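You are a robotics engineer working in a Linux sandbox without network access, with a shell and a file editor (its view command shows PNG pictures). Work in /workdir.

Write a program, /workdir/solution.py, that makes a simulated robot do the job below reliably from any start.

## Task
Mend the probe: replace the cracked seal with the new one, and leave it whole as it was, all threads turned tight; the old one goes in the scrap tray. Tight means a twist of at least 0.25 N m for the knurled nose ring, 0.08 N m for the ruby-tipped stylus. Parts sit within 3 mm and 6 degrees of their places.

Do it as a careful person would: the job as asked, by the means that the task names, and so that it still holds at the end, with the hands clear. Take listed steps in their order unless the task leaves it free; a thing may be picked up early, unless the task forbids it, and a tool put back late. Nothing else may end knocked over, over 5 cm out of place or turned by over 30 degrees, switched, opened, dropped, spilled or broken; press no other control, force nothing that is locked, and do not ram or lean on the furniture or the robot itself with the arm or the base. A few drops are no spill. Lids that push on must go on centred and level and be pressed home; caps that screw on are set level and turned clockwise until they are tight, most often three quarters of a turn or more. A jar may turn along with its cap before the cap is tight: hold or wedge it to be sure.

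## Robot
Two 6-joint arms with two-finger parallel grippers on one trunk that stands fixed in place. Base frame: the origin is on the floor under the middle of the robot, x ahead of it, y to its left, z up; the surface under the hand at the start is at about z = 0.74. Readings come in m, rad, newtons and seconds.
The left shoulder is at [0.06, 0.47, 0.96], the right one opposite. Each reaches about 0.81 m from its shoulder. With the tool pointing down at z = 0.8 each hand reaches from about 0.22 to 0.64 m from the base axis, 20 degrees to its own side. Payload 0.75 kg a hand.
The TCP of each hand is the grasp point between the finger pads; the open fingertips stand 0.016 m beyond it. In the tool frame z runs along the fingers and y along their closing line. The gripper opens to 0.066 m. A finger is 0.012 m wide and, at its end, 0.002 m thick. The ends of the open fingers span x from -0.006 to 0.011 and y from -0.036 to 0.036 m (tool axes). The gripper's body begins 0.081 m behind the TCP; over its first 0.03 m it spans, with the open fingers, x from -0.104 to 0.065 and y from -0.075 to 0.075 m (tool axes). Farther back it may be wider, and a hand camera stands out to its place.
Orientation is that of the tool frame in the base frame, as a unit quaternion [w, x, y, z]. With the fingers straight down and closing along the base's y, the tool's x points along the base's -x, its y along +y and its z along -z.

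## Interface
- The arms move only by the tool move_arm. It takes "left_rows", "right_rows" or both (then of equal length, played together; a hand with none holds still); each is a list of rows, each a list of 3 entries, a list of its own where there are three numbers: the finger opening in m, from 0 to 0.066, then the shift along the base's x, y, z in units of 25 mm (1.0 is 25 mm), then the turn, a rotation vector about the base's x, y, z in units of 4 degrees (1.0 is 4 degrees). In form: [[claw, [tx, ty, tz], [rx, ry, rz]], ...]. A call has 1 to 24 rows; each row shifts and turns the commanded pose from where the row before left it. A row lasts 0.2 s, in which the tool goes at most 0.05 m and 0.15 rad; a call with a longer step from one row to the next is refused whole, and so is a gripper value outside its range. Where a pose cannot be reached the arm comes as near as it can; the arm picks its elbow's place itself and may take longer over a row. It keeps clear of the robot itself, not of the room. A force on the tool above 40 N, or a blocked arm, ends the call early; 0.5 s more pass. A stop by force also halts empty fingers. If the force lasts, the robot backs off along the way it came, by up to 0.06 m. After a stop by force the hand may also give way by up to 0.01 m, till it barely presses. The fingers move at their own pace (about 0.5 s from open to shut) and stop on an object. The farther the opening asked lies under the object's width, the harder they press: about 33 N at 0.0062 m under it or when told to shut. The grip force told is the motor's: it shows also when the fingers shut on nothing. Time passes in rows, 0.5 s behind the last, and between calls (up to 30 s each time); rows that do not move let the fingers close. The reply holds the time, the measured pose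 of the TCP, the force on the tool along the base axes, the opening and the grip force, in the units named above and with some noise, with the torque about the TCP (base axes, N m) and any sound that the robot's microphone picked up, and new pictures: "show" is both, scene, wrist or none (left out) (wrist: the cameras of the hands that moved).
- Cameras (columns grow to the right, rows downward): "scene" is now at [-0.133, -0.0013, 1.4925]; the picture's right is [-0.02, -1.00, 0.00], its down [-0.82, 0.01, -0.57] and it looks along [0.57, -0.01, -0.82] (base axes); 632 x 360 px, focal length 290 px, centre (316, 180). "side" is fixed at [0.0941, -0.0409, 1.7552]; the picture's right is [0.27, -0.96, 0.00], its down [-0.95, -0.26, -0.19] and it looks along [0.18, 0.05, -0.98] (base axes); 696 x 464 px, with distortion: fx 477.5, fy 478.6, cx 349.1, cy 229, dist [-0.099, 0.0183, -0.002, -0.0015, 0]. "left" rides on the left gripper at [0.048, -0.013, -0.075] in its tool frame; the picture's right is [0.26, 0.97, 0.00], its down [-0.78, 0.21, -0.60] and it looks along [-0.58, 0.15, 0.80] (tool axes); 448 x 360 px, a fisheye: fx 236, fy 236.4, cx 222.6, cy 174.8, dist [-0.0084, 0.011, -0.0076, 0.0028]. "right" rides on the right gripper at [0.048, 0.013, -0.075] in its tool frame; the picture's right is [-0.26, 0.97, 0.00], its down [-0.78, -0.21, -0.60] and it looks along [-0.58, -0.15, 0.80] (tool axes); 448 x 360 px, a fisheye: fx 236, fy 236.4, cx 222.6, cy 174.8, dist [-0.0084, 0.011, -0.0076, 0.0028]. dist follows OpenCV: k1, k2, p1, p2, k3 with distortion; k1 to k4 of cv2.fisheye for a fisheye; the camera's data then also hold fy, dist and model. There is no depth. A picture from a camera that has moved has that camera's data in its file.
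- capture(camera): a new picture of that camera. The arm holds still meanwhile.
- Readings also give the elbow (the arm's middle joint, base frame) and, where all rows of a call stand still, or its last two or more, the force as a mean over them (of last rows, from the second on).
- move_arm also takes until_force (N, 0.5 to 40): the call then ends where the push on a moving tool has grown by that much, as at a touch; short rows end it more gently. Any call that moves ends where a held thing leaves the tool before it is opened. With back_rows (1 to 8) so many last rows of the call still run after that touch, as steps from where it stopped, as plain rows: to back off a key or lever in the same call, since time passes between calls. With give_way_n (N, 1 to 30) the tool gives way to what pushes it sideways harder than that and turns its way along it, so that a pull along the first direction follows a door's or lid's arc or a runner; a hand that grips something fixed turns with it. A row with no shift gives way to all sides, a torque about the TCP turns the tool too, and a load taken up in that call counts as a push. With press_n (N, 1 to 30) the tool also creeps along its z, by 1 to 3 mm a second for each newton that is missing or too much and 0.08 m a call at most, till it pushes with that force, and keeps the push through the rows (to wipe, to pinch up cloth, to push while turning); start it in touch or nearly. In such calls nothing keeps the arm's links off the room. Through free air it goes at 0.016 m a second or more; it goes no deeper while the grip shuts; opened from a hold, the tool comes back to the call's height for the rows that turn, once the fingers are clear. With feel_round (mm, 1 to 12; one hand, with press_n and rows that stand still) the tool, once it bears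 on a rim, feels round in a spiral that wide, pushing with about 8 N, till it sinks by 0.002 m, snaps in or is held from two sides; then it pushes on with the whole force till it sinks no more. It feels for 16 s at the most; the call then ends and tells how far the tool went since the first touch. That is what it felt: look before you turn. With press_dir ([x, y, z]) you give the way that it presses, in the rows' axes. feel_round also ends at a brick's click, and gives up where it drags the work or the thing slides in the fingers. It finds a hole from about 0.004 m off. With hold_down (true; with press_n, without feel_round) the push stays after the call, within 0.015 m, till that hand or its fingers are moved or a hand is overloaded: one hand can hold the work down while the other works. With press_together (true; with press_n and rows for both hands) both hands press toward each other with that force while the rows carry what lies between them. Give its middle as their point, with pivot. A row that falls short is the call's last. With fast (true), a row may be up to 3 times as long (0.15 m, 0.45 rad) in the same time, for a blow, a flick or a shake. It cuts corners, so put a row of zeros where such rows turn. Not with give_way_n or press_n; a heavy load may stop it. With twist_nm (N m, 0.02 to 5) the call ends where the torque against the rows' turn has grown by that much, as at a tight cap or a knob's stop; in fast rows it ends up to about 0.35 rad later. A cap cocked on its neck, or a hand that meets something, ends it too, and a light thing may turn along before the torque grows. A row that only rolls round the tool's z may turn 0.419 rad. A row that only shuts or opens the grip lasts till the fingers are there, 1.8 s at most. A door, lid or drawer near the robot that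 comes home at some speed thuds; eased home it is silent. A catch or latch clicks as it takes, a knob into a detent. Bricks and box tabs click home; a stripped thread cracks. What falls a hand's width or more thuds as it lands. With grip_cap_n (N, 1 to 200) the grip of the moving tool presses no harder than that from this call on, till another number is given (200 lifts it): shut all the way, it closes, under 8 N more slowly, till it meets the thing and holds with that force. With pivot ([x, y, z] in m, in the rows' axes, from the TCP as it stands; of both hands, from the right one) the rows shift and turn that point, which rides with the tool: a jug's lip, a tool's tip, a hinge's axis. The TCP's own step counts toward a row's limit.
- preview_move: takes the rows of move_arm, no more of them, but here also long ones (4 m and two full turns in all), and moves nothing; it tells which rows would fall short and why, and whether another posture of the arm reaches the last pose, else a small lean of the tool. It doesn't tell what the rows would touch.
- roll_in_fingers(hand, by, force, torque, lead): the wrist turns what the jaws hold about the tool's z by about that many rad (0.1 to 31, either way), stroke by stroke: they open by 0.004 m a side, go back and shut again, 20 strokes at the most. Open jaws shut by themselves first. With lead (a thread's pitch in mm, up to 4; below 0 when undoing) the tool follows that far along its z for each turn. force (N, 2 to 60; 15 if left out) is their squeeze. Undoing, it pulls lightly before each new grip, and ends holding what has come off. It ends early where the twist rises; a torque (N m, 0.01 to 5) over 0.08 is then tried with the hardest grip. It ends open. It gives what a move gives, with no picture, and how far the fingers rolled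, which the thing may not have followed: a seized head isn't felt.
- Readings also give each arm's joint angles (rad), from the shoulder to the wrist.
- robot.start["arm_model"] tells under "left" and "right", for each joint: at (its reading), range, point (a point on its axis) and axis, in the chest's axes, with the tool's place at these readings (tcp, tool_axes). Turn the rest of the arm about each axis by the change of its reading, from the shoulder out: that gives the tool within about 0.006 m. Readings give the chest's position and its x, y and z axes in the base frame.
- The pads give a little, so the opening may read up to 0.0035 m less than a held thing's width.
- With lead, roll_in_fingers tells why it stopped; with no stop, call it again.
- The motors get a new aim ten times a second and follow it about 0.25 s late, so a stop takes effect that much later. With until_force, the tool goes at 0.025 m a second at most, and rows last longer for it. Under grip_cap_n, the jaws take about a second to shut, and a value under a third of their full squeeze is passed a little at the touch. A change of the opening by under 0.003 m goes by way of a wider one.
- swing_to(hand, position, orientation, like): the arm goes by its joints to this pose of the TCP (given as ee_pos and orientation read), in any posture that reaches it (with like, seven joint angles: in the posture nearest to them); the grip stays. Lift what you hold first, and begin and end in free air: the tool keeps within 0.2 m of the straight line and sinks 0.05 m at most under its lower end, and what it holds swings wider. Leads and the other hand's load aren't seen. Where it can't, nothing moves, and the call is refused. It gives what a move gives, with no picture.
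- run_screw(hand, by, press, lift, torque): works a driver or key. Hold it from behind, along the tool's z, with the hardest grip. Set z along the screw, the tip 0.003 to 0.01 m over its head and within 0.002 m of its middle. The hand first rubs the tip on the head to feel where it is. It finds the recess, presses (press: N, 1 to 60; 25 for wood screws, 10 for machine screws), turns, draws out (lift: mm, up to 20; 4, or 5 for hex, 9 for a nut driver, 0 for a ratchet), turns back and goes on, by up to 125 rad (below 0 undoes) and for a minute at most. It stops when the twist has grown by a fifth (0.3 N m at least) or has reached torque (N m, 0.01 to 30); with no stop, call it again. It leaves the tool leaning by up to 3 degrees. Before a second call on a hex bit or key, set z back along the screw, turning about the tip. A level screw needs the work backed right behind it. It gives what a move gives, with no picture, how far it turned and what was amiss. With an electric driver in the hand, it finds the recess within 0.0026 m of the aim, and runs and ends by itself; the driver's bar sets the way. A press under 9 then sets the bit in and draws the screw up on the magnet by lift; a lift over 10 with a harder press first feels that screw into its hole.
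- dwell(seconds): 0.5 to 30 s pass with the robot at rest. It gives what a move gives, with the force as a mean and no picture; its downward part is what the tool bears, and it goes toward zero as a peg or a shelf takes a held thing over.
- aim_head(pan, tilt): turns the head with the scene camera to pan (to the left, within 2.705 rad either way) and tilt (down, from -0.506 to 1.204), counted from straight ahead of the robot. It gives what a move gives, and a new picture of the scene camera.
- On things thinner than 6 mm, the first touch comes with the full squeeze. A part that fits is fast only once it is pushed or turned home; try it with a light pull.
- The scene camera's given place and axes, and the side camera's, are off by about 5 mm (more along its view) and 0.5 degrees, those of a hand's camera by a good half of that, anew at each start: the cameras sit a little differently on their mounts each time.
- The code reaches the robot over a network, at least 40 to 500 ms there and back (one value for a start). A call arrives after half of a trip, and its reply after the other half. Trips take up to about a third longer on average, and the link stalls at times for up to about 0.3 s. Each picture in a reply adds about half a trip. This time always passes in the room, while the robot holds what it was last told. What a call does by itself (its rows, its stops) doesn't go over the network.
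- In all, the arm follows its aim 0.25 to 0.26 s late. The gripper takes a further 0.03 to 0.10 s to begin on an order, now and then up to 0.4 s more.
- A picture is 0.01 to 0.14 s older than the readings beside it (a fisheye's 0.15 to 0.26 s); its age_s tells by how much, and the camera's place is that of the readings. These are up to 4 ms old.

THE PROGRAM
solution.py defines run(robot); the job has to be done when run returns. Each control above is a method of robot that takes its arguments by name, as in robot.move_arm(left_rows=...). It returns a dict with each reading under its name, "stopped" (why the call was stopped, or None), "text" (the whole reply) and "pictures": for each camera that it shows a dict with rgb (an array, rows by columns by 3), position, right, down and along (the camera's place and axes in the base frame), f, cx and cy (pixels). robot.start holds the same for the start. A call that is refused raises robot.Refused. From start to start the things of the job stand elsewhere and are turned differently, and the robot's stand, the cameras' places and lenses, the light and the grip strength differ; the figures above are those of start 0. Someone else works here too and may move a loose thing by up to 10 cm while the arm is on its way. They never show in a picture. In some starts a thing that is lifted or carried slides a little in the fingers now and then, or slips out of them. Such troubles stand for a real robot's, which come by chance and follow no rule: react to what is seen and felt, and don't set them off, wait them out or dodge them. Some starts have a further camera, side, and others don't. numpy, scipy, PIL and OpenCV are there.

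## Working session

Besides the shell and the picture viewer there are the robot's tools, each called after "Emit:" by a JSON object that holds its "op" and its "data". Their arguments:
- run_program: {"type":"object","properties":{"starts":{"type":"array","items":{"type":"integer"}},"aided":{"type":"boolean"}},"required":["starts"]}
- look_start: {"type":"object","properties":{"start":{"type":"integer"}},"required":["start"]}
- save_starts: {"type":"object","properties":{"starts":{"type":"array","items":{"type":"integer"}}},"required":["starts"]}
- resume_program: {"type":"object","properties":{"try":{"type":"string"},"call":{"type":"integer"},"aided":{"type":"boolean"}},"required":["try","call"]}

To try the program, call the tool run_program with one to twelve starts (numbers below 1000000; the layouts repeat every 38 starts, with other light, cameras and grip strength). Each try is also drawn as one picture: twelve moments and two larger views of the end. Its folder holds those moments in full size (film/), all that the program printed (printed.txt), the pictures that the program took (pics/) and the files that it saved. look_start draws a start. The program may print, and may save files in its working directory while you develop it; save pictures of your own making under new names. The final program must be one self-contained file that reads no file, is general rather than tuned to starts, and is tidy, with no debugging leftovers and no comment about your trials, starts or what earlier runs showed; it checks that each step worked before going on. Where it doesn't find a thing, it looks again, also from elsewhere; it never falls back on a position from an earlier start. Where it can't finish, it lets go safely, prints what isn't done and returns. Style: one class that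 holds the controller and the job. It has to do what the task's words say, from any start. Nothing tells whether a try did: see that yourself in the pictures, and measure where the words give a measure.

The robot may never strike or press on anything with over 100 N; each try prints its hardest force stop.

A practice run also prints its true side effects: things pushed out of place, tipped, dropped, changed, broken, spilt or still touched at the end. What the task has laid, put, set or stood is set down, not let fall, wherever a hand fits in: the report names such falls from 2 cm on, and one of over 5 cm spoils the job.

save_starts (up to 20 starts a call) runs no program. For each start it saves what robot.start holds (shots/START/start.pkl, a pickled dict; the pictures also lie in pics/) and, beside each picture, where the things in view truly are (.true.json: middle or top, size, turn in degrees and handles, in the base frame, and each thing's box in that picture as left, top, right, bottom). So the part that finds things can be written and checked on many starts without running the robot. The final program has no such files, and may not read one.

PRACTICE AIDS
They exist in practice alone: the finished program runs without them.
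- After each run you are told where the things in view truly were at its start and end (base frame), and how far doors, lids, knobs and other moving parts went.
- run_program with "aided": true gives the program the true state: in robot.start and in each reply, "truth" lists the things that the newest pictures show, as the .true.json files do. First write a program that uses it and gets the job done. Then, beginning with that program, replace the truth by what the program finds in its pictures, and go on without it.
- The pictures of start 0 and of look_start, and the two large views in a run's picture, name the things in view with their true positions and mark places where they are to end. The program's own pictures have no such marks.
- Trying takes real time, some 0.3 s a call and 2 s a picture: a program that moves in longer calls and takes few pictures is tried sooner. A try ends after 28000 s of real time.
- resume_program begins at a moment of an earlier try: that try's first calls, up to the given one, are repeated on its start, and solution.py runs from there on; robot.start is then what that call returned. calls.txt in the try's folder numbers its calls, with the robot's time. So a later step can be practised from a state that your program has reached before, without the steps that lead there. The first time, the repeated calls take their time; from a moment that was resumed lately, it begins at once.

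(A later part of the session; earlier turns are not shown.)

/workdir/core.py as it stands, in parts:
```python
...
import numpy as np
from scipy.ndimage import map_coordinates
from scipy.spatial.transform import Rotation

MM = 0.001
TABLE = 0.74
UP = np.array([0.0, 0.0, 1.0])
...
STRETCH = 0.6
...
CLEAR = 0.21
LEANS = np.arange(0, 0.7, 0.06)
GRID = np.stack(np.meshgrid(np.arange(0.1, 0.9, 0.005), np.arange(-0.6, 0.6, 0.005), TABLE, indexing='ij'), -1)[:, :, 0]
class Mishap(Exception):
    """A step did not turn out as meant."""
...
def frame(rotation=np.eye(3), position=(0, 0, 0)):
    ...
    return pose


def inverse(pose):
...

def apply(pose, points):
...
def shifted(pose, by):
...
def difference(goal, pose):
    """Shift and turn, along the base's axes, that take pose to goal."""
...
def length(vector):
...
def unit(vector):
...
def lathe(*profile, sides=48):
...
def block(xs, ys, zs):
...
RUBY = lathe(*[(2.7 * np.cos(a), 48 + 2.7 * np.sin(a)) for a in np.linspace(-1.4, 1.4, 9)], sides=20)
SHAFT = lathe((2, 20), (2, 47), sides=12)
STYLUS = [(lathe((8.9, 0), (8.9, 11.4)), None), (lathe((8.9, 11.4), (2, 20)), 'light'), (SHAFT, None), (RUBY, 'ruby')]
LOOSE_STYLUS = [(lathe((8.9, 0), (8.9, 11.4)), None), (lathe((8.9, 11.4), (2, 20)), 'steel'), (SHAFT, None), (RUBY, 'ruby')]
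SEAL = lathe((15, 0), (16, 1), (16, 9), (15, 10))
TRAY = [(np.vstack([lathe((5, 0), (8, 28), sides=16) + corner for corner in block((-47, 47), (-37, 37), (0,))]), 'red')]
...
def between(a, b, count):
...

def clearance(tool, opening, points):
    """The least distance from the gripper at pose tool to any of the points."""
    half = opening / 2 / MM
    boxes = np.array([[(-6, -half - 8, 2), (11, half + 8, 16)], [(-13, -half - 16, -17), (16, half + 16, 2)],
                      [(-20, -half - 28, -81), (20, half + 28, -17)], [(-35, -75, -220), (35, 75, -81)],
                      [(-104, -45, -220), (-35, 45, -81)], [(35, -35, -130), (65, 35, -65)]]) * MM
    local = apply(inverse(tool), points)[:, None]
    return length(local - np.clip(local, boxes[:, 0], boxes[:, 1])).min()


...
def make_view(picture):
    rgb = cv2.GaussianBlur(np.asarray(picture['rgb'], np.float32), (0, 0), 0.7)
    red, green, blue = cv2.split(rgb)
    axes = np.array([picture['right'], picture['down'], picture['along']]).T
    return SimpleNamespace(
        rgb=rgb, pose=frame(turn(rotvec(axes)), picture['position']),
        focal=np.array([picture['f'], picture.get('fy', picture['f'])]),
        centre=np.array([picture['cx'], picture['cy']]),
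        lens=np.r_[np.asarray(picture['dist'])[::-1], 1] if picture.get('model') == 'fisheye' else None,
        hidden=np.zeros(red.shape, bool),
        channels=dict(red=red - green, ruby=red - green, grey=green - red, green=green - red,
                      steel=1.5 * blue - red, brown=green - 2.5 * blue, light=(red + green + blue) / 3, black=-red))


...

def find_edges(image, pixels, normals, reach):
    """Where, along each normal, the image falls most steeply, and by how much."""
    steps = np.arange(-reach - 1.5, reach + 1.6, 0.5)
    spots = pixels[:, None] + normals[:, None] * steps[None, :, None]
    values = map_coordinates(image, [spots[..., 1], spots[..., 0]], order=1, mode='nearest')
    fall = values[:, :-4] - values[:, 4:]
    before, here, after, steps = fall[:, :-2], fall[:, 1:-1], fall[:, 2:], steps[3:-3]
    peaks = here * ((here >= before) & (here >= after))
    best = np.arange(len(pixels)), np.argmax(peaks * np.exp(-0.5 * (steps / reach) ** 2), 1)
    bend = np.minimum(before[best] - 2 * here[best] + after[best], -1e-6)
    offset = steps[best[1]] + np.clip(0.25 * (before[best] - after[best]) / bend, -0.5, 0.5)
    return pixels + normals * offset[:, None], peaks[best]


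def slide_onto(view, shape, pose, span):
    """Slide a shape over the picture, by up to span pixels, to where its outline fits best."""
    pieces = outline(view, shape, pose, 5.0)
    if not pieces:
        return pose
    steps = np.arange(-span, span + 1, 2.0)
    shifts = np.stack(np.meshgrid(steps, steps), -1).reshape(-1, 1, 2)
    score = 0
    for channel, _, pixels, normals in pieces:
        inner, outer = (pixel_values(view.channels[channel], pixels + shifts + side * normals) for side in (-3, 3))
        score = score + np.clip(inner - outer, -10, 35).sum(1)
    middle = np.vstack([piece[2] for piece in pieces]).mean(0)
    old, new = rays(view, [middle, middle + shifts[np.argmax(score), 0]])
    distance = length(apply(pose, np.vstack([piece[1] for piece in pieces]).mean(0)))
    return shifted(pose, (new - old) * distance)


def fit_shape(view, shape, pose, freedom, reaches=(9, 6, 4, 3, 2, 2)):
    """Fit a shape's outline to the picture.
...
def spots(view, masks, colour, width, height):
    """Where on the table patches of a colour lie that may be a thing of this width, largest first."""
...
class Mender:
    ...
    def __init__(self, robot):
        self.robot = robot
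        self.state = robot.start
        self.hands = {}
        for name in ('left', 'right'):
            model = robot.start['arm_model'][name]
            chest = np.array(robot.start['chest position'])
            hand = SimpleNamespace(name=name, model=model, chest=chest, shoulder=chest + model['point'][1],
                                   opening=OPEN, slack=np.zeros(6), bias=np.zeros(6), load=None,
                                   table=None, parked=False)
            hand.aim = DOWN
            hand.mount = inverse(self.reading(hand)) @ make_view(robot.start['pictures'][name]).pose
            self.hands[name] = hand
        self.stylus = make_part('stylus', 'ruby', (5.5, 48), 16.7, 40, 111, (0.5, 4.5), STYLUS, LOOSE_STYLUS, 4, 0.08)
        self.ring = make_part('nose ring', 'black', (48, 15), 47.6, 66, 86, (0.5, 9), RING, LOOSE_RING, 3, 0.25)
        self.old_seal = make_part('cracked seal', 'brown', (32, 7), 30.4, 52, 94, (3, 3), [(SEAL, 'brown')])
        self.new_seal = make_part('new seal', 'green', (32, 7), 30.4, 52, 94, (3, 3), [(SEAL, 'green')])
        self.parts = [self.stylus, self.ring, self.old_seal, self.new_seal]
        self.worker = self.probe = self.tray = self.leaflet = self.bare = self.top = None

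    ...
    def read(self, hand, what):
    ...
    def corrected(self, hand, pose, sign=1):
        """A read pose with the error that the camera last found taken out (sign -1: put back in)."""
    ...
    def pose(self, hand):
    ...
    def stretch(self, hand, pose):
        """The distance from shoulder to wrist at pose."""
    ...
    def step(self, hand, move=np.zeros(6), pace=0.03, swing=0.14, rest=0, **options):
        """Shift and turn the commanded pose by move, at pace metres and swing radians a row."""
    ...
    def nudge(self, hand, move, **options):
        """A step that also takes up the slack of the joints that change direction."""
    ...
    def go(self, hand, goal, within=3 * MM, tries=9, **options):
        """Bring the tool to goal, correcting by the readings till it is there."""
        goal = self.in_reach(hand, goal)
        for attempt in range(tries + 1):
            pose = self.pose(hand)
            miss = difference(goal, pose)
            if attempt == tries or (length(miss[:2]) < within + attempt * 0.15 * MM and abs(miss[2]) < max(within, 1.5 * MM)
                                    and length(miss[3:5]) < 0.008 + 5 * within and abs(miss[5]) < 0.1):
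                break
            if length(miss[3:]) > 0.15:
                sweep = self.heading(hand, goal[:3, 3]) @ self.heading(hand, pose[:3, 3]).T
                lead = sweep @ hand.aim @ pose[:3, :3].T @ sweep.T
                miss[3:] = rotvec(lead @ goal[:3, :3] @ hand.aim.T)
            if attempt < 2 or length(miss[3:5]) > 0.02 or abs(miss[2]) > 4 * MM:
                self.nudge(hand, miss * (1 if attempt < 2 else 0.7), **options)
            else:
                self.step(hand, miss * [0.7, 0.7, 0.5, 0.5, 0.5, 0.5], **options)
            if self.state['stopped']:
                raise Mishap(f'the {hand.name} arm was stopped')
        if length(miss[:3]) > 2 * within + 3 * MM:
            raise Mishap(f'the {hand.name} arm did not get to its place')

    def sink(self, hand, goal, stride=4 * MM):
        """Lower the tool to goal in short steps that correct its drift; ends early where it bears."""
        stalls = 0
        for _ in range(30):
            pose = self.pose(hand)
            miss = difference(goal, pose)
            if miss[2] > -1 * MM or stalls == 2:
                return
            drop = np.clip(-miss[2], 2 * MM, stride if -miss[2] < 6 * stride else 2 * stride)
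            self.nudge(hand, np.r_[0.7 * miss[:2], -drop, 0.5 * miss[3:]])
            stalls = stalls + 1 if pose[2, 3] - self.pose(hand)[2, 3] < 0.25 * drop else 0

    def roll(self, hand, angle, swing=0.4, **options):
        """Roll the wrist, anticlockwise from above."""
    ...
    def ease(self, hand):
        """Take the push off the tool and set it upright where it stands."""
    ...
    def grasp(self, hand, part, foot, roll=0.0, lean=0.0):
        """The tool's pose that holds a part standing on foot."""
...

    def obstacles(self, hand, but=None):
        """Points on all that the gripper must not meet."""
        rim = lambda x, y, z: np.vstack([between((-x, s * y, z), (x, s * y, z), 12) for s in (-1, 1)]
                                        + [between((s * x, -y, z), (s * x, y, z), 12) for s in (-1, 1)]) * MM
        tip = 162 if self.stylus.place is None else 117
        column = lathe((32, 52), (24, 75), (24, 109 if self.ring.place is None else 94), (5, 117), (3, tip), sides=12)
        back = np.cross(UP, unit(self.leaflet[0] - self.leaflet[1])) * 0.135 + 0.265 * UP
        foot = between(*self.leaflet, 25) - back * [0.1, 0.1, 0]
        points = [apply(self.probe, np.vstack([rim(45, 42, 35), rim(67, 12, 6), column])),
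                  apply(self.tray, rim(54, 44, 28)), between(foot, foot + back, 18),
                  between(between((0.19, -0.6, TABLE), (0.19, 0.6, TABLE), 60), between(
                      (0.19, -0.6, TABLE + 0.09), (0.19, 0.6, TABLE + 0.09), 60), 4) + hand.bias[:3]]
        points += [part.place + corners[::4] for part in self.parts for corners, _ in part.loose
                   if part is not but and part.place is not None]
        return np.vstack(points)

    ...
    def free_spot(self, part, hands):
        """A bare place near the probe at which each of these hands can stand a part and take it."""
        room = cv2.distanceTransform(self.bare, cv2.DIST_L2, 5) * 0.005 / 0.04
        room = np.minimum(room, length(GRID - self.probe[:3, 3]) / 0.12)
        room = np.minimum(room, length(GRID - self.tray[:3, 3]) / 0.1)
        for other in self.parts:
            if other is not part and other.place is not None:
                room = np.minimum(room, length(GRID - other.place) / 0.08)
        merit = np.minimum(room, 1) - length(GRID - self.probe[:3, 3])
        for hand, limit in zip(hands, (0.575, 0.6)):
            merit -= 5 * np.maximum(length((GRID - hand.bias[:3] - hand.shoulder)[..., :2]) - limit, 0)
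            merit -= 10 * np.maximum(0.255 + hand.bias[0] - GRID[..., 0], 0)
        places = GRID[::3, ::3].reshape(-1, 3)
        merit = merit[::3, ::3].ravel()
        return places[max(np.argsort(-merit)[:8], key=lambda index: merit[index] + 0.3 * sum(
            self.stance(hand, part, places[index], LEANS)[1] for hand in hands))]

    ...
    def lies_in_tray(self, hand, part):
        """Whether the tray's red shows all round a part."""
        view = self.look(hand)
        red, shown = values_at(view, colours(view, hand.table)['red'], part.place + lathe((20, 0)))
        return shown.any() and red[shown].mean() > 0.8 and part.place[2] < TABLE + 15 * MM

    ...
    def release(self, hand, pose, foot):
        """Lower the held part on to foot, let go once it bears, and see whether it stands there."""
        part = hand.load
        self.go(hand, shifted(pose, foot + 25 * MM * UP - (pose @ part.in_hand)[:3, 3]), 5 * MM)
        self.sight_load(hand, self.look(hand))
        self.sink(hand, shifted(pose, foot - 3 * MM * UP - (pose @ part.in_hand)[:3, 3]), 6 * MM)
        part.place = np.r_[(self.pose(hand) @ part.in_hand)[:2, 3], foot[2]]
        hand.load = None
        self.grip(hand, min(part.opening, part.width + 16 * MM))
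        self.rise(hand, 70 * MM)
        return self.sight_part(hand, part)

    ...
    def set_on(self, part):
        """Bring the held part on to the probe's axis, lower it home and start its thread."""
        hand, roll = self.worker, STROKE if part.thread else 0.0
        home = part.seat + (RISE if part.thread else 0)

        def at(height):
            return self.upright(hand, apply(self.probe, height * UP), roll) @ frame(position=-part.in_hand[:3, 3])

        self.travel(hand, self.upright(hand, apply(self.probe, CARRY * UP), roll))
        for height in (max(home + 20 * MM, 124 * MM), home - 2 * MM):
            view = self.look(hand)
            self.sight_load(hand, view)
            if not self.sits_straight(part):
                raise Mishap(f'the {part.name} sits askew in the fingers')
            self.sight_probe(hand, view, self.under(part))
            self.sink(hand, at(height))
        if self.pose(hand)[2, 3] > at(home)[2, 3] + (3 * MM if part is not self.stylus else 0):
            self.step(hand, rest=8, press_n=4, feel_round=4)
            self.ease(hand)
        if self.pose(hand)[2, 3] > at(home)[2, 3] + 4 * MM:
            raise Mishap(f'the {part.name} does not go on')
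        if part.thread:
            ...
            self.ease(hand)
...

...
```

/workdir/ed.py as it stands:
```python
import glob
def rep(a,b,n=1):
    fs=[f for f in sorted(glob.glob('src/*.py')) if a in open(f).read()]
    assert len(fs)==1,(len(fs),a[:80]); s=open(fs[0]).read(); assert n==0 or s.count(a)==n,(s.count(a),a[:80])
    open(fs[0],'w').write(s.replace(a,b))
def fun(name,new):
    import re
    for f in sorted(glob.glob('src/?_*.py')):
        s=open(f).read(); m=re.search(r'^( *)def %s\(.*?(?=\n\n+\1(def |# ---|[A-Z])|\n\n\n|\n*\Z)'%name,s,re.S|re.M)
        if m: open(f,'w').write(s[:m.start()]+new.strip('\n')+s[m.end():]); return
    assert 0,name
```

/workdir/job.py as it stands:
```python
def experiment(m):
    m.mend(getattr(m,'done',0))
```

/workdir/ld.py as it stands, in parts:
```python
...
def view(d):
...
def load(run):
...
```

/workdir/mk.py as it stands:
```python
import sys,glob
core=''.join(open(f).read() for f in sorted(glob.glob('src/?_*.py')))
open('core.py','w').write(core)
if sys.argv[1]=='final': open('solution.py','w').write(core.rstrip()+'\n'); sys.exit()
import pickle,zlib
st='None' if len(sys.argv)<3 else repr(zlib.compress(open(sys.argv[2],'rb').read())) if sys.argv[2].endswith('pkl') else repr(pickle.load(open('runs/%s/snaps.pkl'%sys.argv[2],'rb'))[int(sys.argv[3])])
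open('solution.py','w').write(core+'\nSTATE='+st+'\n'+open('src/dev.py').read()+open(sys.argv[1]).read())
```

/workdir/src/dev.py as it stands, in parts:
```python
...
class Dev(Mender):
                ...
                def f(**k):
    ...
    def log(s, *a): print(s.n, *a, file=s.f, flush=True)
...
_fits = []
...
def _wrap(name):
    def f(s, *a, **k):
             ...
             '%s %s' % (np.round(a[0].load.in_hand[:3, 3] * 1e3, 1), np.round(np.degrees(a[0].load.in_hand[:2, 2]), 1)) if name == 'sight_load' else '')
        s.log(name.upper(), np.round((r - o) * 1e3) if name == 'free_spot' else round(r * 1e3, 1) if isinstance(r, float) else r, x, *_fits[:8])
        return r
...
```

View /workdir/v/a.png

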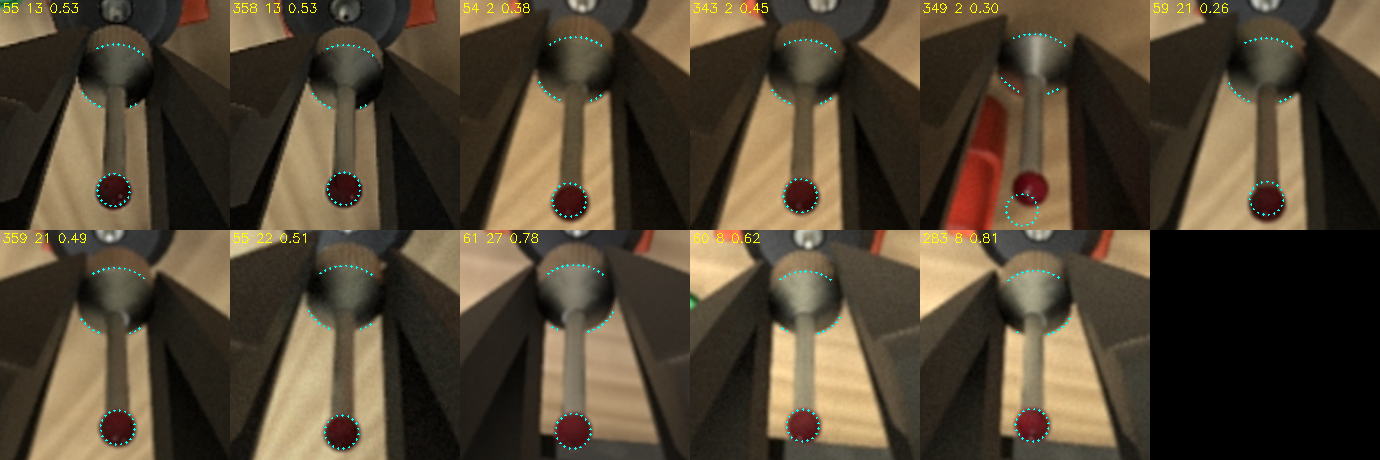

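```bash
cd /workdir && python3 - <<'E'
from ed import *
rep("""    values = map_coordinates(image, [spots[..., 1], spots[..., 0]], order=1, mode='nearest')
    fall = values[:, :-4] - values[:, 4:]
""","""    values = cv2.remap(image, spots.astype(np.float32), None, cv2.INTER_LINEAR, borderMode=cv2.BORDER_REPLICATE)
    fall = contrast(values[:, :-4], values[:, 4:])
""")
rep('''def find_edges(''','''def contrast(inner, outer):
    """How far a channel falls from inner to outer; for colours, how far they differ."""
    return inner - outer if inner.ndim == 2 else 0.6 * length(inner - outer)


def find_edges(''')
rep("np.clip(inner - outer, -10, 35)","np.clip(contrast(inner, outer), -10, 35)")
rep("from scipy.ndimage import map_coordinates\n","")
rep("ruby=red - green,","ruby=red - 1.5 * green, any=rgb,")
E
python3 mk.py job.py; cat > st3.py <<'E'
from ld import *
import glob,re
HUB,CONE=lathe((8.9,0),(8.9,11.4)),lathe((8.9,11.4),(2,20))
VAR={'old':LOOSE_STYLUS,'cone':[(HUB,None),(CONE,'any'),(SHAFT,None),(RUBY,'ruby')],'c+s':[(HUB,None),(CONE,'any'),(SHAFT,'any'),(RUBY,'ruby')],
 'st+s':[(HUB,None),(CONE,'steel'),(SHAFT,'any'),(RUBY,'ruby')]}
res={k:dict(hand=[],tab=[],fal=[],tilt=[],dx=[],pos=[]) for k in VAR}
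rng=np.random.default_rng(0)
for r in sorted(glob.glob('runs/02[47]_*')):
    V=load(r[5:]); L=open(r+'/log.txt').read()
    tab={int(a):np.array(b.split(),float)*MM for a,b in re.findall(r'(\d+) SIGHT_PART \w+ stylus \[([^]]*)\]',L)}
    for d in V:
        held=d['load'] and d['load'][0]=='stylus' and abs(d['load'][1][0,2])<0.05
        if not held and d['n'] not in tab: continue
        v=view(d)
        for k,S in VAR.items():
            if held:
                g=inverse(d['mount'])@d['load'][1]
                s,sh,c=fit_shape(v,S,g,[2*MM,0.5*MM,2*MM,0.005,0.01,0]); res[k]['hand'].append(sh)
                s2,sh,c=fit_shape(v,S,g,[3*MM,0.5*MM,2*MM,0.005,0.15,0]); res[k]['tilt'].append(np.degrees((d['mount']@s2)[0,2]))
            else:
                P=d['probe'][:3,3]+tab[d['n']]; f=lambda P:fit_shape(v,S,inverse(v.pose)@frame(position=P),[0.01,0.01,0.005,0.005,0.005,0],(6,4,3,2,2))
                s,sh,c=f(P); res[k]['tab'].append(sh); res[k]['pos'].append(((v.pose@s)[2,3]-TABLE)*1e3)
                res[k]['fal'].append(f(P+[.03,-.02,0])[1])
np.set_printoptions(precision=2)
for k in VAR: print(k,*['%s %s'%(q,np.percentile(res[k][q],[0,10,50,100])) for q in ('hand','tab','fal','tilt','pos')],sep='\n   ')
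E
python3 st3.py
```

```text
old
   hand [0.51 0.55 0.72 0.81]
   tab [0.46 0.5  0.67 0.92]
   fal [0.   0.   0.   0.12]
   tilt [-2.37 -0.25  0.91  2.33]
   pos [-3.91 -2.87 -0.61  1.82]
cone
   hand [0.63 0.69 0.82 1.  ]
   tab [0.54 0.64 0.79 0.98]
   fal [0.   0.   0.04 0.26]
   tilt [-2.06 -0.96 -0.    0.85]
   pos [-3.35 -2.28 -0.7   1.66]
c+s
   hand [0.68 0.82 0.88 1.  ]
   tab [0.55 0.66 0.79 0.94]
   fal [0.   0.   0.04 0.23]
   tilt [-2.14 -0.85  0.03  1.57]
   pos [-3.35 -2.28 -0.79  1.65]
st+s
   hand [0.66 0.71 0.79 0.88]
   tab [0.42 0.53 0.68 0.87]
   fal [0.   0.   0.   0.11]
   tilt [-2.3  -0.26  0.68  1.96]
   pos [-3.78 -2.72 -0.65  1.84]
```

```bash
cd /workdir && python3 - <<'E'
from ed import *
rep("""STYLUS = [(lathe((8.9, 0), (8.9, 11.4)), None), (lathe((8.9, 11.4), (2, 20)), 'light'), (SHAFT, None), (RUBY, 'ruby')]
LOOSE_STYLUS = [(lathe((8.9, 0), (8.9, 11.4)), None), (lathe((8.9, 11.4), (2, 20)), 'steel'), (SHAFT, None), (RUBY, 'ruby')]
""","""HUB, CONE = lathe((8.9, 0), (8.9, 11.4)), lathe((8.9, 11.4), (2, 20))
STYLUS = [(HUB, None), (CONE, 'light'), (SHAFT, None), (RUBY, 'ruby')]
LOOSE_STYLUS = [(HUB, None), (CONE, 'any'), (SHAFT, 'any'), (RUBY, 'ruby')]
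""")
rep("""        channels=dict(red=red - green, ruby=red - 1.5 * green, any=rgb, grey=green - red, green=green - red,
                      steel=1.5 * blue - red, brown=green - 2.5 * blue, light=(red + green + blue) / 3, black=-red))""",
"""        channels=dict(red=red - green, ruby=red - 1.5 * green, grey=green - red, green=green - red,
                      brown=green - 2.5 * blue, light=(red + green + blue) / 3, black=-red, any=rgb))""")
rep("LEANS = np.arange(0, 0.7, 0.06)","LEANS = sorted(np.arange(-7, 12) * 0.06, key=abs)")
rep("""    return length(local - np.clip(local, boxes[:, 0], boxes[:, 1])).min()
""",'''    outside = np.maximum(boxes[:, 0] - local, local - boxes[:, 1])
    return (length(np.maximum(outside, 0)) + np.minimum(outside.max(-1), 0)).min()


def platform_gap(tool):
    """How far the gripper at pose tool stays from the robot's own platform, as the arm reckons it."""
    corners = apply(tool, np.vstack([block((0,), (-35, 35), (16,)), block((-28, 28), (-61, 61), (-57, -81)),
                                     block((-15, 15), (-75, 75), (-81,)), block((60,), (-10, 10), (-81,))]))
    return np.maximum(corners[:, 0] - 0.175, corners[:, 2] - 0.846).min()
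''')
fun('obstacles','''
    def obstacles(self, but):
        """Points on all that the gripper must not meet on its way to a part."""
        tip = 162 if self.stylus.place is None else 117
        column = lathe((32, 52), (24, 75), (24, 109 if self.ring.place is None else 94), (5, 117), (3, tip), sides=12)
        back = np.cross(UP, unit(self.leaflet[0] - self.leaflet[1])) * 0.135 + 0.265 * UP
        foot = between(*self.leaflet, 25) - back * [0.1, 0.1, 0]
        points = [apply(self.probe, np.vstack([rim(45, 42, 35), rim(67, 12, 6), column])),
                  apply(self.tray, rim(54, 44, 28)), between(foot, foot + back, 18)]
        points += [part.place + corners[::4] for part in self.parts for corners, _ in part.loose
                   if part is not but and part.place is not None]
        return np.vstack(points)
''')
rep('''def clearance(''','''def rim(x, y, z):
    corners = block((-x, x), (-y, y), (z,))
    return between(corners, corners[[1, 3, 0, 2]], 12)


def clearance(''')
fun('stance','''
    def stance(self, hand, part, foot, leans):
        """The best way for a hand to hold a part at foot, and its merit: clear of things, upright, unrolled."""
        points = self.obstacles(part)
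        points = points[np.argsort(length(points - foot - 0.1 * UP))[:700]]
        best = None, -np.inf
        for lean in leans:
            for roll in np.radians(sorted(range(-150, 151, 10), key=abs)):
                pose = self.grasp(hand, part, foot, roll, lean)
                cost = abs(lean) * (1 + abs(roll)) + 0.05 * abs(roll)
                cost += 150 * max(6 * MM - platform_gap(self.corrected(hand, pose, -1)), 0)
                cost += sum(length(difference(pose, barred) * [4, 4, 0, 1, 1, 1]) < 0.4 for barred in hand.barred)
                if 2 - cost > best[1] and self.stretch(hand, pose) < STRETCH - 4 * MM:
                    room = min(clearance(pose @ frame(position=-back * UP), part.opening, points)
                               for back in (0, 0.05, 0.1))
                    best = max(best, (pose, 2 * min(room / (16 * MM), 1) - cost), key=lambda choice: choice[1])
        return best
''')
rep("""            raise Mishap(f'the {hand.name} arm did not get to its place')""","""            hand.barred.append(goal)
            raise Mishap(f'the {hand.name} arm did not get to its place')""")
rep("table=None, parked=False)","table=None, parked=False, barred=[])")
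rep("merit -= 10 * np.maximum(0.255 + hand.bias[0] - GRID[..., 0], 0)","merit -= 100 * np.maximum(0.29 + hand.bias[0] - GRID[..., 0], 0) ** 2")
fun('sink','''
    def sink(self, hand, goal, stride=4 * MM, patience=1):
        """Lower the tool to goal in short steps that correct its drift; ends early where it bears."""
        stalls = 0
        for _ in range(30):
            pose = self.pose(hand)
            miss = difference(goal, pose)
            if miss[2] > -1 * MM or stalls == patience:
                return
            drop = np.clip(-miss[2], 2 * MM, stride)
            self.nudge(hand, np.r_[0.7 * miss[:2], -drop, 0.5 * miss[3:]])
            bears = pose[2, 3] - self.pose(hand)[2, 3] < 0.5 * drop and self.read(hand, 'wrist_force')[2] > 5.5
            stalls += bears
''')
rep("self.sink(hand, shifted(pose, foot - 3 * MM * UP - (pose @ part.in_hand)[:3, 3]), 6 * MM)","self.sink(hand, shifted(pose, foot - 1 * MM * UP - (pose @ part.in_hand)[:3, 3]), 6 * MM)")
rep("part.place[2] < TABLE + 15 * MM","part.place[2] < self.tray[2, 3] + 15 * MM")
rep("(32, 7), 30.4, 52, 94, (3, 3), [(SEAL, 'brown')])","(32, 7), 30.4, 52, 94, (3, 4.5), [(SEAL, 'brown')])")
rep("(32, 7), 30.4, 52, 94, (3, 3), [(SEAL, 'green')])","(32, 7), 30.4, 52, 94, (3, 4.5), [(SEAL, 'green')])")
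E
python3 - <<'E'
import pickle,glob,numpy as np
# stall statistics of downward nudges: commanded drop, achieved drop, Fz
for r in sorted(glob.glob('/workdir/runs/027_*')):
    R=pickle.load(open(r+'/rec.pkl','rb')); out=[]; last={}
    for n,c,k,s in R:
        h='left' if 'left_ee_pos' in s else 'right'
        z=s[h+'_ee_pos'][2]
        if c=='move_arm' and h in last and not k.get('show'):
            rows=k[h+'_rows']; d=np.sum([x[1] for x in rows],0)*25
            if len(rows)==1 and -12<d[2]<-1.5 and np.hypot(*d[:2])<15: out.append((d[2],(z-last[h])*1e3,s[h+'_wrist_force'][2]))
        last[h]=z
    out=np.array(out); mv=out[:,1]<-2
    print(r[-8:],len(out),'moving Fz',np.percentile(out[mv,2],[50,90,97]).round(1),'stalled',np.sort(out[out[:,1]>-0.6,2]).round(0).astype(int))
E
```

```text
_start13 76 moving Fz [2.9 4.1 9.5] stalled [ 1  1  7  8 10 12]
7_start2 66 moving Fz [3.  3.9 5.8] stalled [-1  0  1  2  3  8  8  8  9]
_start21 77 moving Fz [2.7 3.8 6.9] stalled [0 6 7 8 8 8]
_start22 26 moving Fz [2.7 3.8 6.7] stalled [-1  0  6  7]
_start27 65 moving Fz [2.3 3.9 5.1] stalled [0 1 1 1 1 6 8]
7_start8 55 moving Fz [2.8 3.6 5.2] stalled [-1  2  6]
```

```bash
cd /workdir && python3 - <<'E'
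from ed import *
fun('sink','''
    def sink(self, hand, goal, stride=4 * MM):
        """Lower the tool to goal in short steps that correct its drift; ends early where it bears."""
        for _ in range(30):
            pose = self.pose(hand)
            miss = difference(goal, pose)
            if miss[2] > -1 * MM:
                return
            drop = np.clip(-miss[2], 2 * MM, stride)
            self.nudge(hand, np.r_[0.7 * miss[:2], -drop, 0.5 * miss[3:]])
            if pose[2, 3] - self.pose(hand)[2, 3] < drop / 2 and self.read(hand, 'wrist_force')[2] > 5.5:
                return
''')
rep("""        for height in (max(home + 20 * MM, 124 * MM), home - 2 * MM):""","""        for height, stride in ((135 * MM, 7 * MM), (home - 2 * MM, 4 * MM)):""")
rep("""            self.sink(hand, at(height))
        if self.pose(hand)[2, 3] > at(home)[2, 3] + (3 * MM if part is not self.stylus else 0):
            self.step(hand, rest=8, press_n=4, feel_round=4)
            self.ease(hand)
""","""            self.sink(hand, at(height), stride)
        for short in (0 if part is self.stylus else 3 * MM, 3 * MM, 4 * MM):
            if self.pose(hand)[2, 3] > at(home)[2, 3] + short:
                self.step(hand, rest=8, press_n=5, feel_round=4)
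                self.ease(hand)
""")
rep("*_fits[:8])","*_fits[:3], '..', max(_fits, default=''))")
rep("True //; s/tilt","True //; s/tilt") if 0 else None
E
python3 mk.py job.py && python3 -c "import core"; cat plan1.py | head -30
```

```text
import pickle,glob,time
from ld import *
import core
class Rb: start=pickle.load(open('shots/0/start.pkl','rb'))
for f in sorted(glob.glob('runs/0[12]*/scene.pkl')):
    p,t=pickle.load(open(f,'rb')); s=int(f.split('start')[1].split('/')[0]); t0=time.time()
    m=Mender(Rb); v=make_view(p); m.overview=lambda *a:(v,colours(v,table_colour(v,GRID[32:80,100:180])))
    m.survey(); o,w=sorted(m.hands.values(), key=lambda hand: -length(m.probe[:3, 3] - hand.shoulder)); out='%d %s P%s'%(s%38,w.name[0],np.rint(m.probe[:2,3]*100))
    def st(h,part,foot):
        pose,merit=m.stance(h,part,foot,LEANS)
        return ' %s(l%.0f r%.0f %.1f)'%(h.name[0],np.degrees(np.arccos(min(1,-pose[2,2]))),np.degrees(m.rolled(h,pose)),merit) if pose is not None else ' none'
    for part in (m.stylus,m.ring):
        part.place=m.probe[:3,3]; part.place=m.free_spot(part,[w]); out+=' %s'%np.rint(part.place[:2]*100)+st(w,part,part.place)
    T=apply(m.tray,4*MM*UP); h,_=m.best_hand(m.old_seal,T,w); out+=' tray'+st(h,m.old_seal,T)
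    if h is not w:
        q=m.free_spot(m.old_seal,[h,w]); out+=' relay%s'%np.rint(q[:2]*100)+st(w,m.old_seal,q)+st(h,m.old_seal,q)
    h,_=m.best_hand(m.new_seal,m.new_seal.place,w); out+=' seal'+st(h,m.new_seal,m.new_seal.place)
    print(out.replace('. ',' ').replace('.]',']').replace('  ',' '),'%.0fs'%(time.time()-t0))
```

Emit:
{"op": "run_program", "data": {"starts": [22,27,15,17,9,32,30,12], "aided": true}}

```text
start 22: the program ran to its end; ended at 552 s after 425 calls; force stops 0; side effects: none; picture: runs/031_start22/film.png
truly, at the start (base frame, m): new seal middle [0.26, 0.105, 0.745], turned -29.0 degrees; knurled nose ring middle [0.36, 0.0, 0.837], turned -90.0 degrees; ruby-tipped stylus middle [0.36, 0.0, 0.876], turned -90.0 degrees; scrap top [0.275, -0.133, 0.744], turned -107.0 degrees; scrap tray middle [0.275, -0.133, 0.754], turned -107.0 degrees; leaflet middle [0.611, -0.084, 0.873], turned -86.0 degrees
truly, at the end (base frame, m): new seal middle [0.36, 0.0, 0.839], turned 5.0 degrees; knurled nose ring middle [0.36, 0.0, 0.837], turned 14.0 degrees; ruby-tipped stylus middle [0.36, 0.0, 0.876], turned -8.0 degrees; cracked seal middle [0.277, -0.131, 0.749], turned 135.0 degrees; scrap top [0.277, -0.131, 0.744], turned -107.0 degrees
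262 the nose ring slipped
The probe is mended.

start 27: the program ran to its end; ended at 613 s after 390 calls; force stops 0; side effects: none; picture: runs/031_start27/film.png
truly, at the start (base frame, m): new seal middle [0.229, 0.119, 0.745], turned -113.0 degrees; knurled nose ring middle [0.41, -0.05, 0.837], turned -90.0 degrees; ruby-tipped stylus middle [0.41, -0.05, 0.876], turned -90.0 degrees; scrap top [0.42, -0.306, 0.744], turned -58.0 degrees; scrap tray middle [0.42, -0.306, 0.754], turned -58.0 degrees
truly, at the end (base frame, m): new seal middle [0.41, -0.05, 0.839], turned -56.0 degrees; knurled nose ring middle [0.41, -0.05, 0.837], turned 153.0 degrees; ruby-tipped stylus middle [0.41, -0.05, 0.876], turned 7.0 degrees; cracked seal middle [0.418, -0.305, 0.749], turned -105.0 degrees; scrap top [0.42, -0.306, 0.744], turned -58.0 degrees; scrap tray middle [0.42, -0.306, 0.754], turned -58.0 degrees
The probe is mended.

start 15: the program ran to its end; ended at 627 s after 389 calls; force stops 0; side effects: none; picture: runs/031_start15/film.png
truly, at the start (base frame, m): new seal middle [0.506, 0.022, 0.745], turned -59.0 degrees; knurled nose ring middle [0.46, 0.1, 0.837], turned -90.0 degrees; ruby-tipped stylus middle [0.46, 0.1, 0.876], turned -90.0 degrees; scrap top [0.323, -0.055, 0.744], turned -75.0 degrees; scrap tray middle [0.323, -0.055, 0.754], turned -75.0 degrees
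truly, at the end (base frame, m): new seal middle [0.46, 0.1, 0.839], turned -48.0 degrees; knurled nose ring middle [0.46, 0.1, 0.837], turned 41.0 degrees; ruby-tipped stylus middle [0.46, 0.1, 0.876], turned 8.0 degrees; cracked seal middle [0.323, -0.056, 0.749], turned -31.0 degrees; scrap top [0.323, -0.055, 0.744], turned -75.0 degrees; bearing block middle [0.33, -0.73, 0.753], turned -82.0 degrees
The probe is mended.

start 17: the program ran to its end; ended at 606 s after 407 calls; force stops 0; side effects: none; picture: runs/031_start17/film.png
truly, at the start (base frame, m): new seal middle [0.395, 0.308, 0.745], turned 141.0 degrees; knurled nose ring middle [0.361, 0.219, 0.837], turned -45.0 degrees; ruby-tipped stylus middle [0.361, 0.219, 0.876], turned -45.0 degrees; scrap top [0.395, 0.0, 0.744], turned -42.0 degrees; scrap tray middle [0.395, 0.0, 0.754], turned -42.0 degrees; leaflet middle [0.518, 0.401, 0.873], turned -40.0 degrees
truly, at the end (base frame, m): new seal middle [0.361, 0.219, 0.839], turned -102.0 degrees; knurled nose ring middle [0.361, 0.219, 0.837], turned 98.0 degrees; ruby-tipped stylus middle [0.361, 0.219, 0.876], turned 80.0 degrees; cracked seal middle [0.395, 0.004, 0.749], turned -151.0 degrees; scrap top [0.395, 0.0, 0.744], turned -42.0 degrees; leaflet middle [0.518, 0.401, 0.873], turned -40.0 degrees
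159 the cracked seal is not in the tray
240 the nose ring is not where it was
255 the nose ring slipped
The probe is mended.

start 9: the program ran to its end; ended at 541 s after 422 calls; force stops 0; side effects: none; picture: runs/031_start9/film.png
truly, at the start (base frame, m): new seal middle [0.526, -0.013, 0.745], turned -77.0 degrees; knurled nose ring middle [0.41, 0.05, 0.837], turned -90.0 degrees; ruby-tipped stylus middle [0.41, 0.05, 0.876], turned -90.0 degrees; scrap top [0.415, -0.167, 0.744], turned -101.0 degrees; scrap tray middle [0.415, -0.167, 0.754], turned -101.0 degrees
truly, at the end (base frame, m): new seal middle [0.41, 0.05, 0.839], turned 16.0 degrees; knurled nose ring middle [0.41, 0.05, 0.837], turned 44.0 degrees; ruby-tipped stylus middle [0.41, 0.05, 0.876], turned -1.0 degrees; cracked seal middle [0.409, -0.164, 0.749], turned 138.0 degrees; scrap top [0.415, -0.167, 0.744], turned -101.0 degrees; bearing block middle [0.28, -0.78, 0.753], turned -82.0 degrees
193 the new seal is not where it was
The probe is mended.

start 32: the program ran to its end; ended at 649 s after 393 calls; force stops 0; side effects: none; picture: runs/031_start32/film.png
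truly, at the start (base frame, m): new seal middle [0.248, -0.059, 0.745], turned -152.0 degrees; knurled nose ring middle [0.41, 0.0, 0.837], turned -90.0 degrees; ruby-tipped stylus middle [0.41, 0.0, 0.876], turned -90.0 degrees; scrap top [0.296, -0.162, 0.744], turned -83.0 degrees; scrap tray middle [0.296, -0.162, 0.754], turned -83.0 degrees; leaflet middle [0.648, -0.032, 0.873], turned -92.0 degrees
truly, at the end (base frame, m): new seal middle [0.41, 0.0, 0.839], turned -168.0 degrees; knurled nose ring middle [0.41, 0.0, 0.837], turned 35.0 degrees; ruby-tipped stylus middle [0.41, 0.0, 0.876], turned -5.0 degrees; cracked seal middle [0.296, -0.163, 0.749], turned -140.0 degrees; scrap top [0.297, -0.161, 0.744], turned -83.0 degrees
169 the new seal is not where it was
The probe is mended.

start 30: the program ran to its end; ended at 590 s after 405 calls; force stops 0; side effects: none; picture: runs/031_start30/film.png
truly, at the start (base frame, m): new seal middle [0.234, 0.014, 0.745], turned 4.0 degrees; knurled nose ring middle [0.325, 0.184, 0.837], turned -45.0 degrees; ruby-tipped stylus middle [0.325, 0.184, 0.876], turned -45.0 degrees; scrap top [0.444, -0.073, 0.744], turned -46.0 degrees; scrap tray middle [0.444, -0.073, 0.754], turned -46.0 degrees; leaflet middle [0.541, 0.364, 0.873], turned -59.0 degrees
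truly, at the end (base frame, m): new seal middle [0.325, 0.184, 0.839], turned 125.0 degrees; knurled nose ring middle [0.325, 0.184, 0.837], turned 94.0 degrees; ruby-tipped stylus middle [0.325, 0.184, 0.876], turned 8.0 degrees; cracked seal middle [0.446, -0.071, 0.749], turned -55.0 degrees; scrap top [0.445, -0.072, 0.744], turned -46.0 degrees; leaflet middle [0.541, 0.364, 0.873], turned -59.0 degrees
The probe is mended.

start 12: the program ran to its end; ended at 566 s after 436 calls; force stops 0; side effects: none; picture: runs/031_start12/film.png
truly, at the start (base frame, m): new seal middle [0.387, 0.098, 0.745], turned 92.0 degrees; knurled nose ring middle [0.46, -0.05, 0.837], turned -90.0 degrees; ruby-tipped stylus middle [0.46, -0.05, 0.876], turned -90.0 degrees; scrap top [0.304, -0.304, 0.744], turned -96.0 degrees; scrap tray middle [0.304, -0.304, 0.754], turned -96.0 degrees
truly, at the end (base frame, m): new seal middle [0.46, -0.05, 0.839], turned 39.0 degrees; knurled nose ring middle [0.46, -0.05, 0.837], turned 51.0 degrees; ruby-tipped stylus middle [0.46, -0.05, 0.876], turned 4.0 degrees; cracked seal middle [0.305, -0.304, 0.749], turned -144.0 degrees; scrap top [0.306, -0.302, 0.744], turned -96.0 degrees; scrap tray middle [0.306, -0.302, 0.754], turned -96.0 degrees
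The probe is mended.
```

```bash
cd /workdir && cat > chk.py <<'E'
import pickle,glob,sys,re,numpy as np
def tr(s,name):
    for t in s.get('truth') or []:
        if name in t['name']: return t
for r in sorted(sum((glob.glob('runs/%s*'%a) for a in sys.argv[1:]),[])):
    R=pickle.load(open(r+'/rec.pkl','rb')); L=open(r+'/log.txt').read(); out=r[5:]
    for name in ('nose ring','stylus'):
        m=re.findall(r'(\d+) >> tighten '+name,L)
        if not m: continue
        seq=[];yaw=None
        for n,c,k,s in R:
            if n<=int(m[-1]): continue
            if k.get('show'): break
            h='left' if 'left_ee_pos' in s else 'right'
            rows=k.get(h+'_rows'); t=tr(s,name)
            if rows and rows[0][0]==0 and rows[0][2][2]<-0.5: seq.append((s[h+'_ft_torque'][2],t and t['yaw'],len(rows)))
        fine=[q for q in seq if q[2]==1]
        if not fine: continue
        base=np.median([q[0] for q in fine[:6]])
        out+=' | %s b%.2f n%d '%(name[-4:],base,len(fine))+' '.join('%d@%s'%(round((q[0]-base)*100),q[1] if q[1] is None else int(q[1])) for q in fine[-3:])
    F=max(np.linalg.norm(s.get('left_wrist_force',s.get('right_wrist_force'))) for n,c,k,s in R)
    out+=' | F%.0f fr%d pick%d'%(F,L.count('feel_round'),L.count('>> pick_up'))
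    print(out)
    for m in re.finditer(r'(.*)\n(.*)\n.*MISHAP .*slipped',L): print('    slip',*[re.sub(r' +',' ',' '.join(re.findall(r' p\[[^]]*\]|<[^>]*>',g))) for g in m.groups()])
E
python3 chk.py 031
```

```text
031_start12 | ring b0.15 n17 28@60 43@56 60@52 | ylus b0.13 n18 18@4 26@4 22@4 | F23 fr2 pick4
031_start15 | ring b0.11 n17 33@50 45@45 62@41 | ylus b0.11 n17 12@8 16@8 29@8 | F24 fr1 pick4
031_start17 | ring b0.15 n17 29@106 48@101 62@98 | ylus b0.11 n18 21@83 16@80 18@80 | F23 fr2 pick6
    slip  p[-69.2 173.9 19.9] <knu[-74 171 12] y-20 t0>  p[-70.7 175.3 166.7] <knu[-78 177 12] y-15 t0>
031_start22 | ring b0.16 n20 14@16 33@16 61@14 | ylus b0.14 n18 20@-8 26@-8 26@-8 | F27 fr1 pick5
    slip  p[-25.9 142.5 21.5] <knu[-24 141 12] y-80 t0>  p[-23.2 139.5 170.6] <knu[-53 126 12] y-85 t0>
031_start27 | ring b0.16 n18 25@162 38@157 55@153 | ylus b0.13 n17 19@11 16@6 27@6 | F22 fr1 pick4
031_start30 | ring b0.11 n16 22@102 39@98 55@94 | ylus b0.17 n20 8@8 6@8 18@8 | F23 fr3 pick4
031_start32 | ring b0.15 n17 28@44 41@40 60@35 | ylus b0.13 n18 15@-1 12@-5 11@-5 | F26 fr2 pick5
031_start9 | ring b0.15 n16 21@55 35@50 57@44 | ylus b0.11 n18 21@-1 21@-1 25@-1 | F21 fr1 pick6
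```

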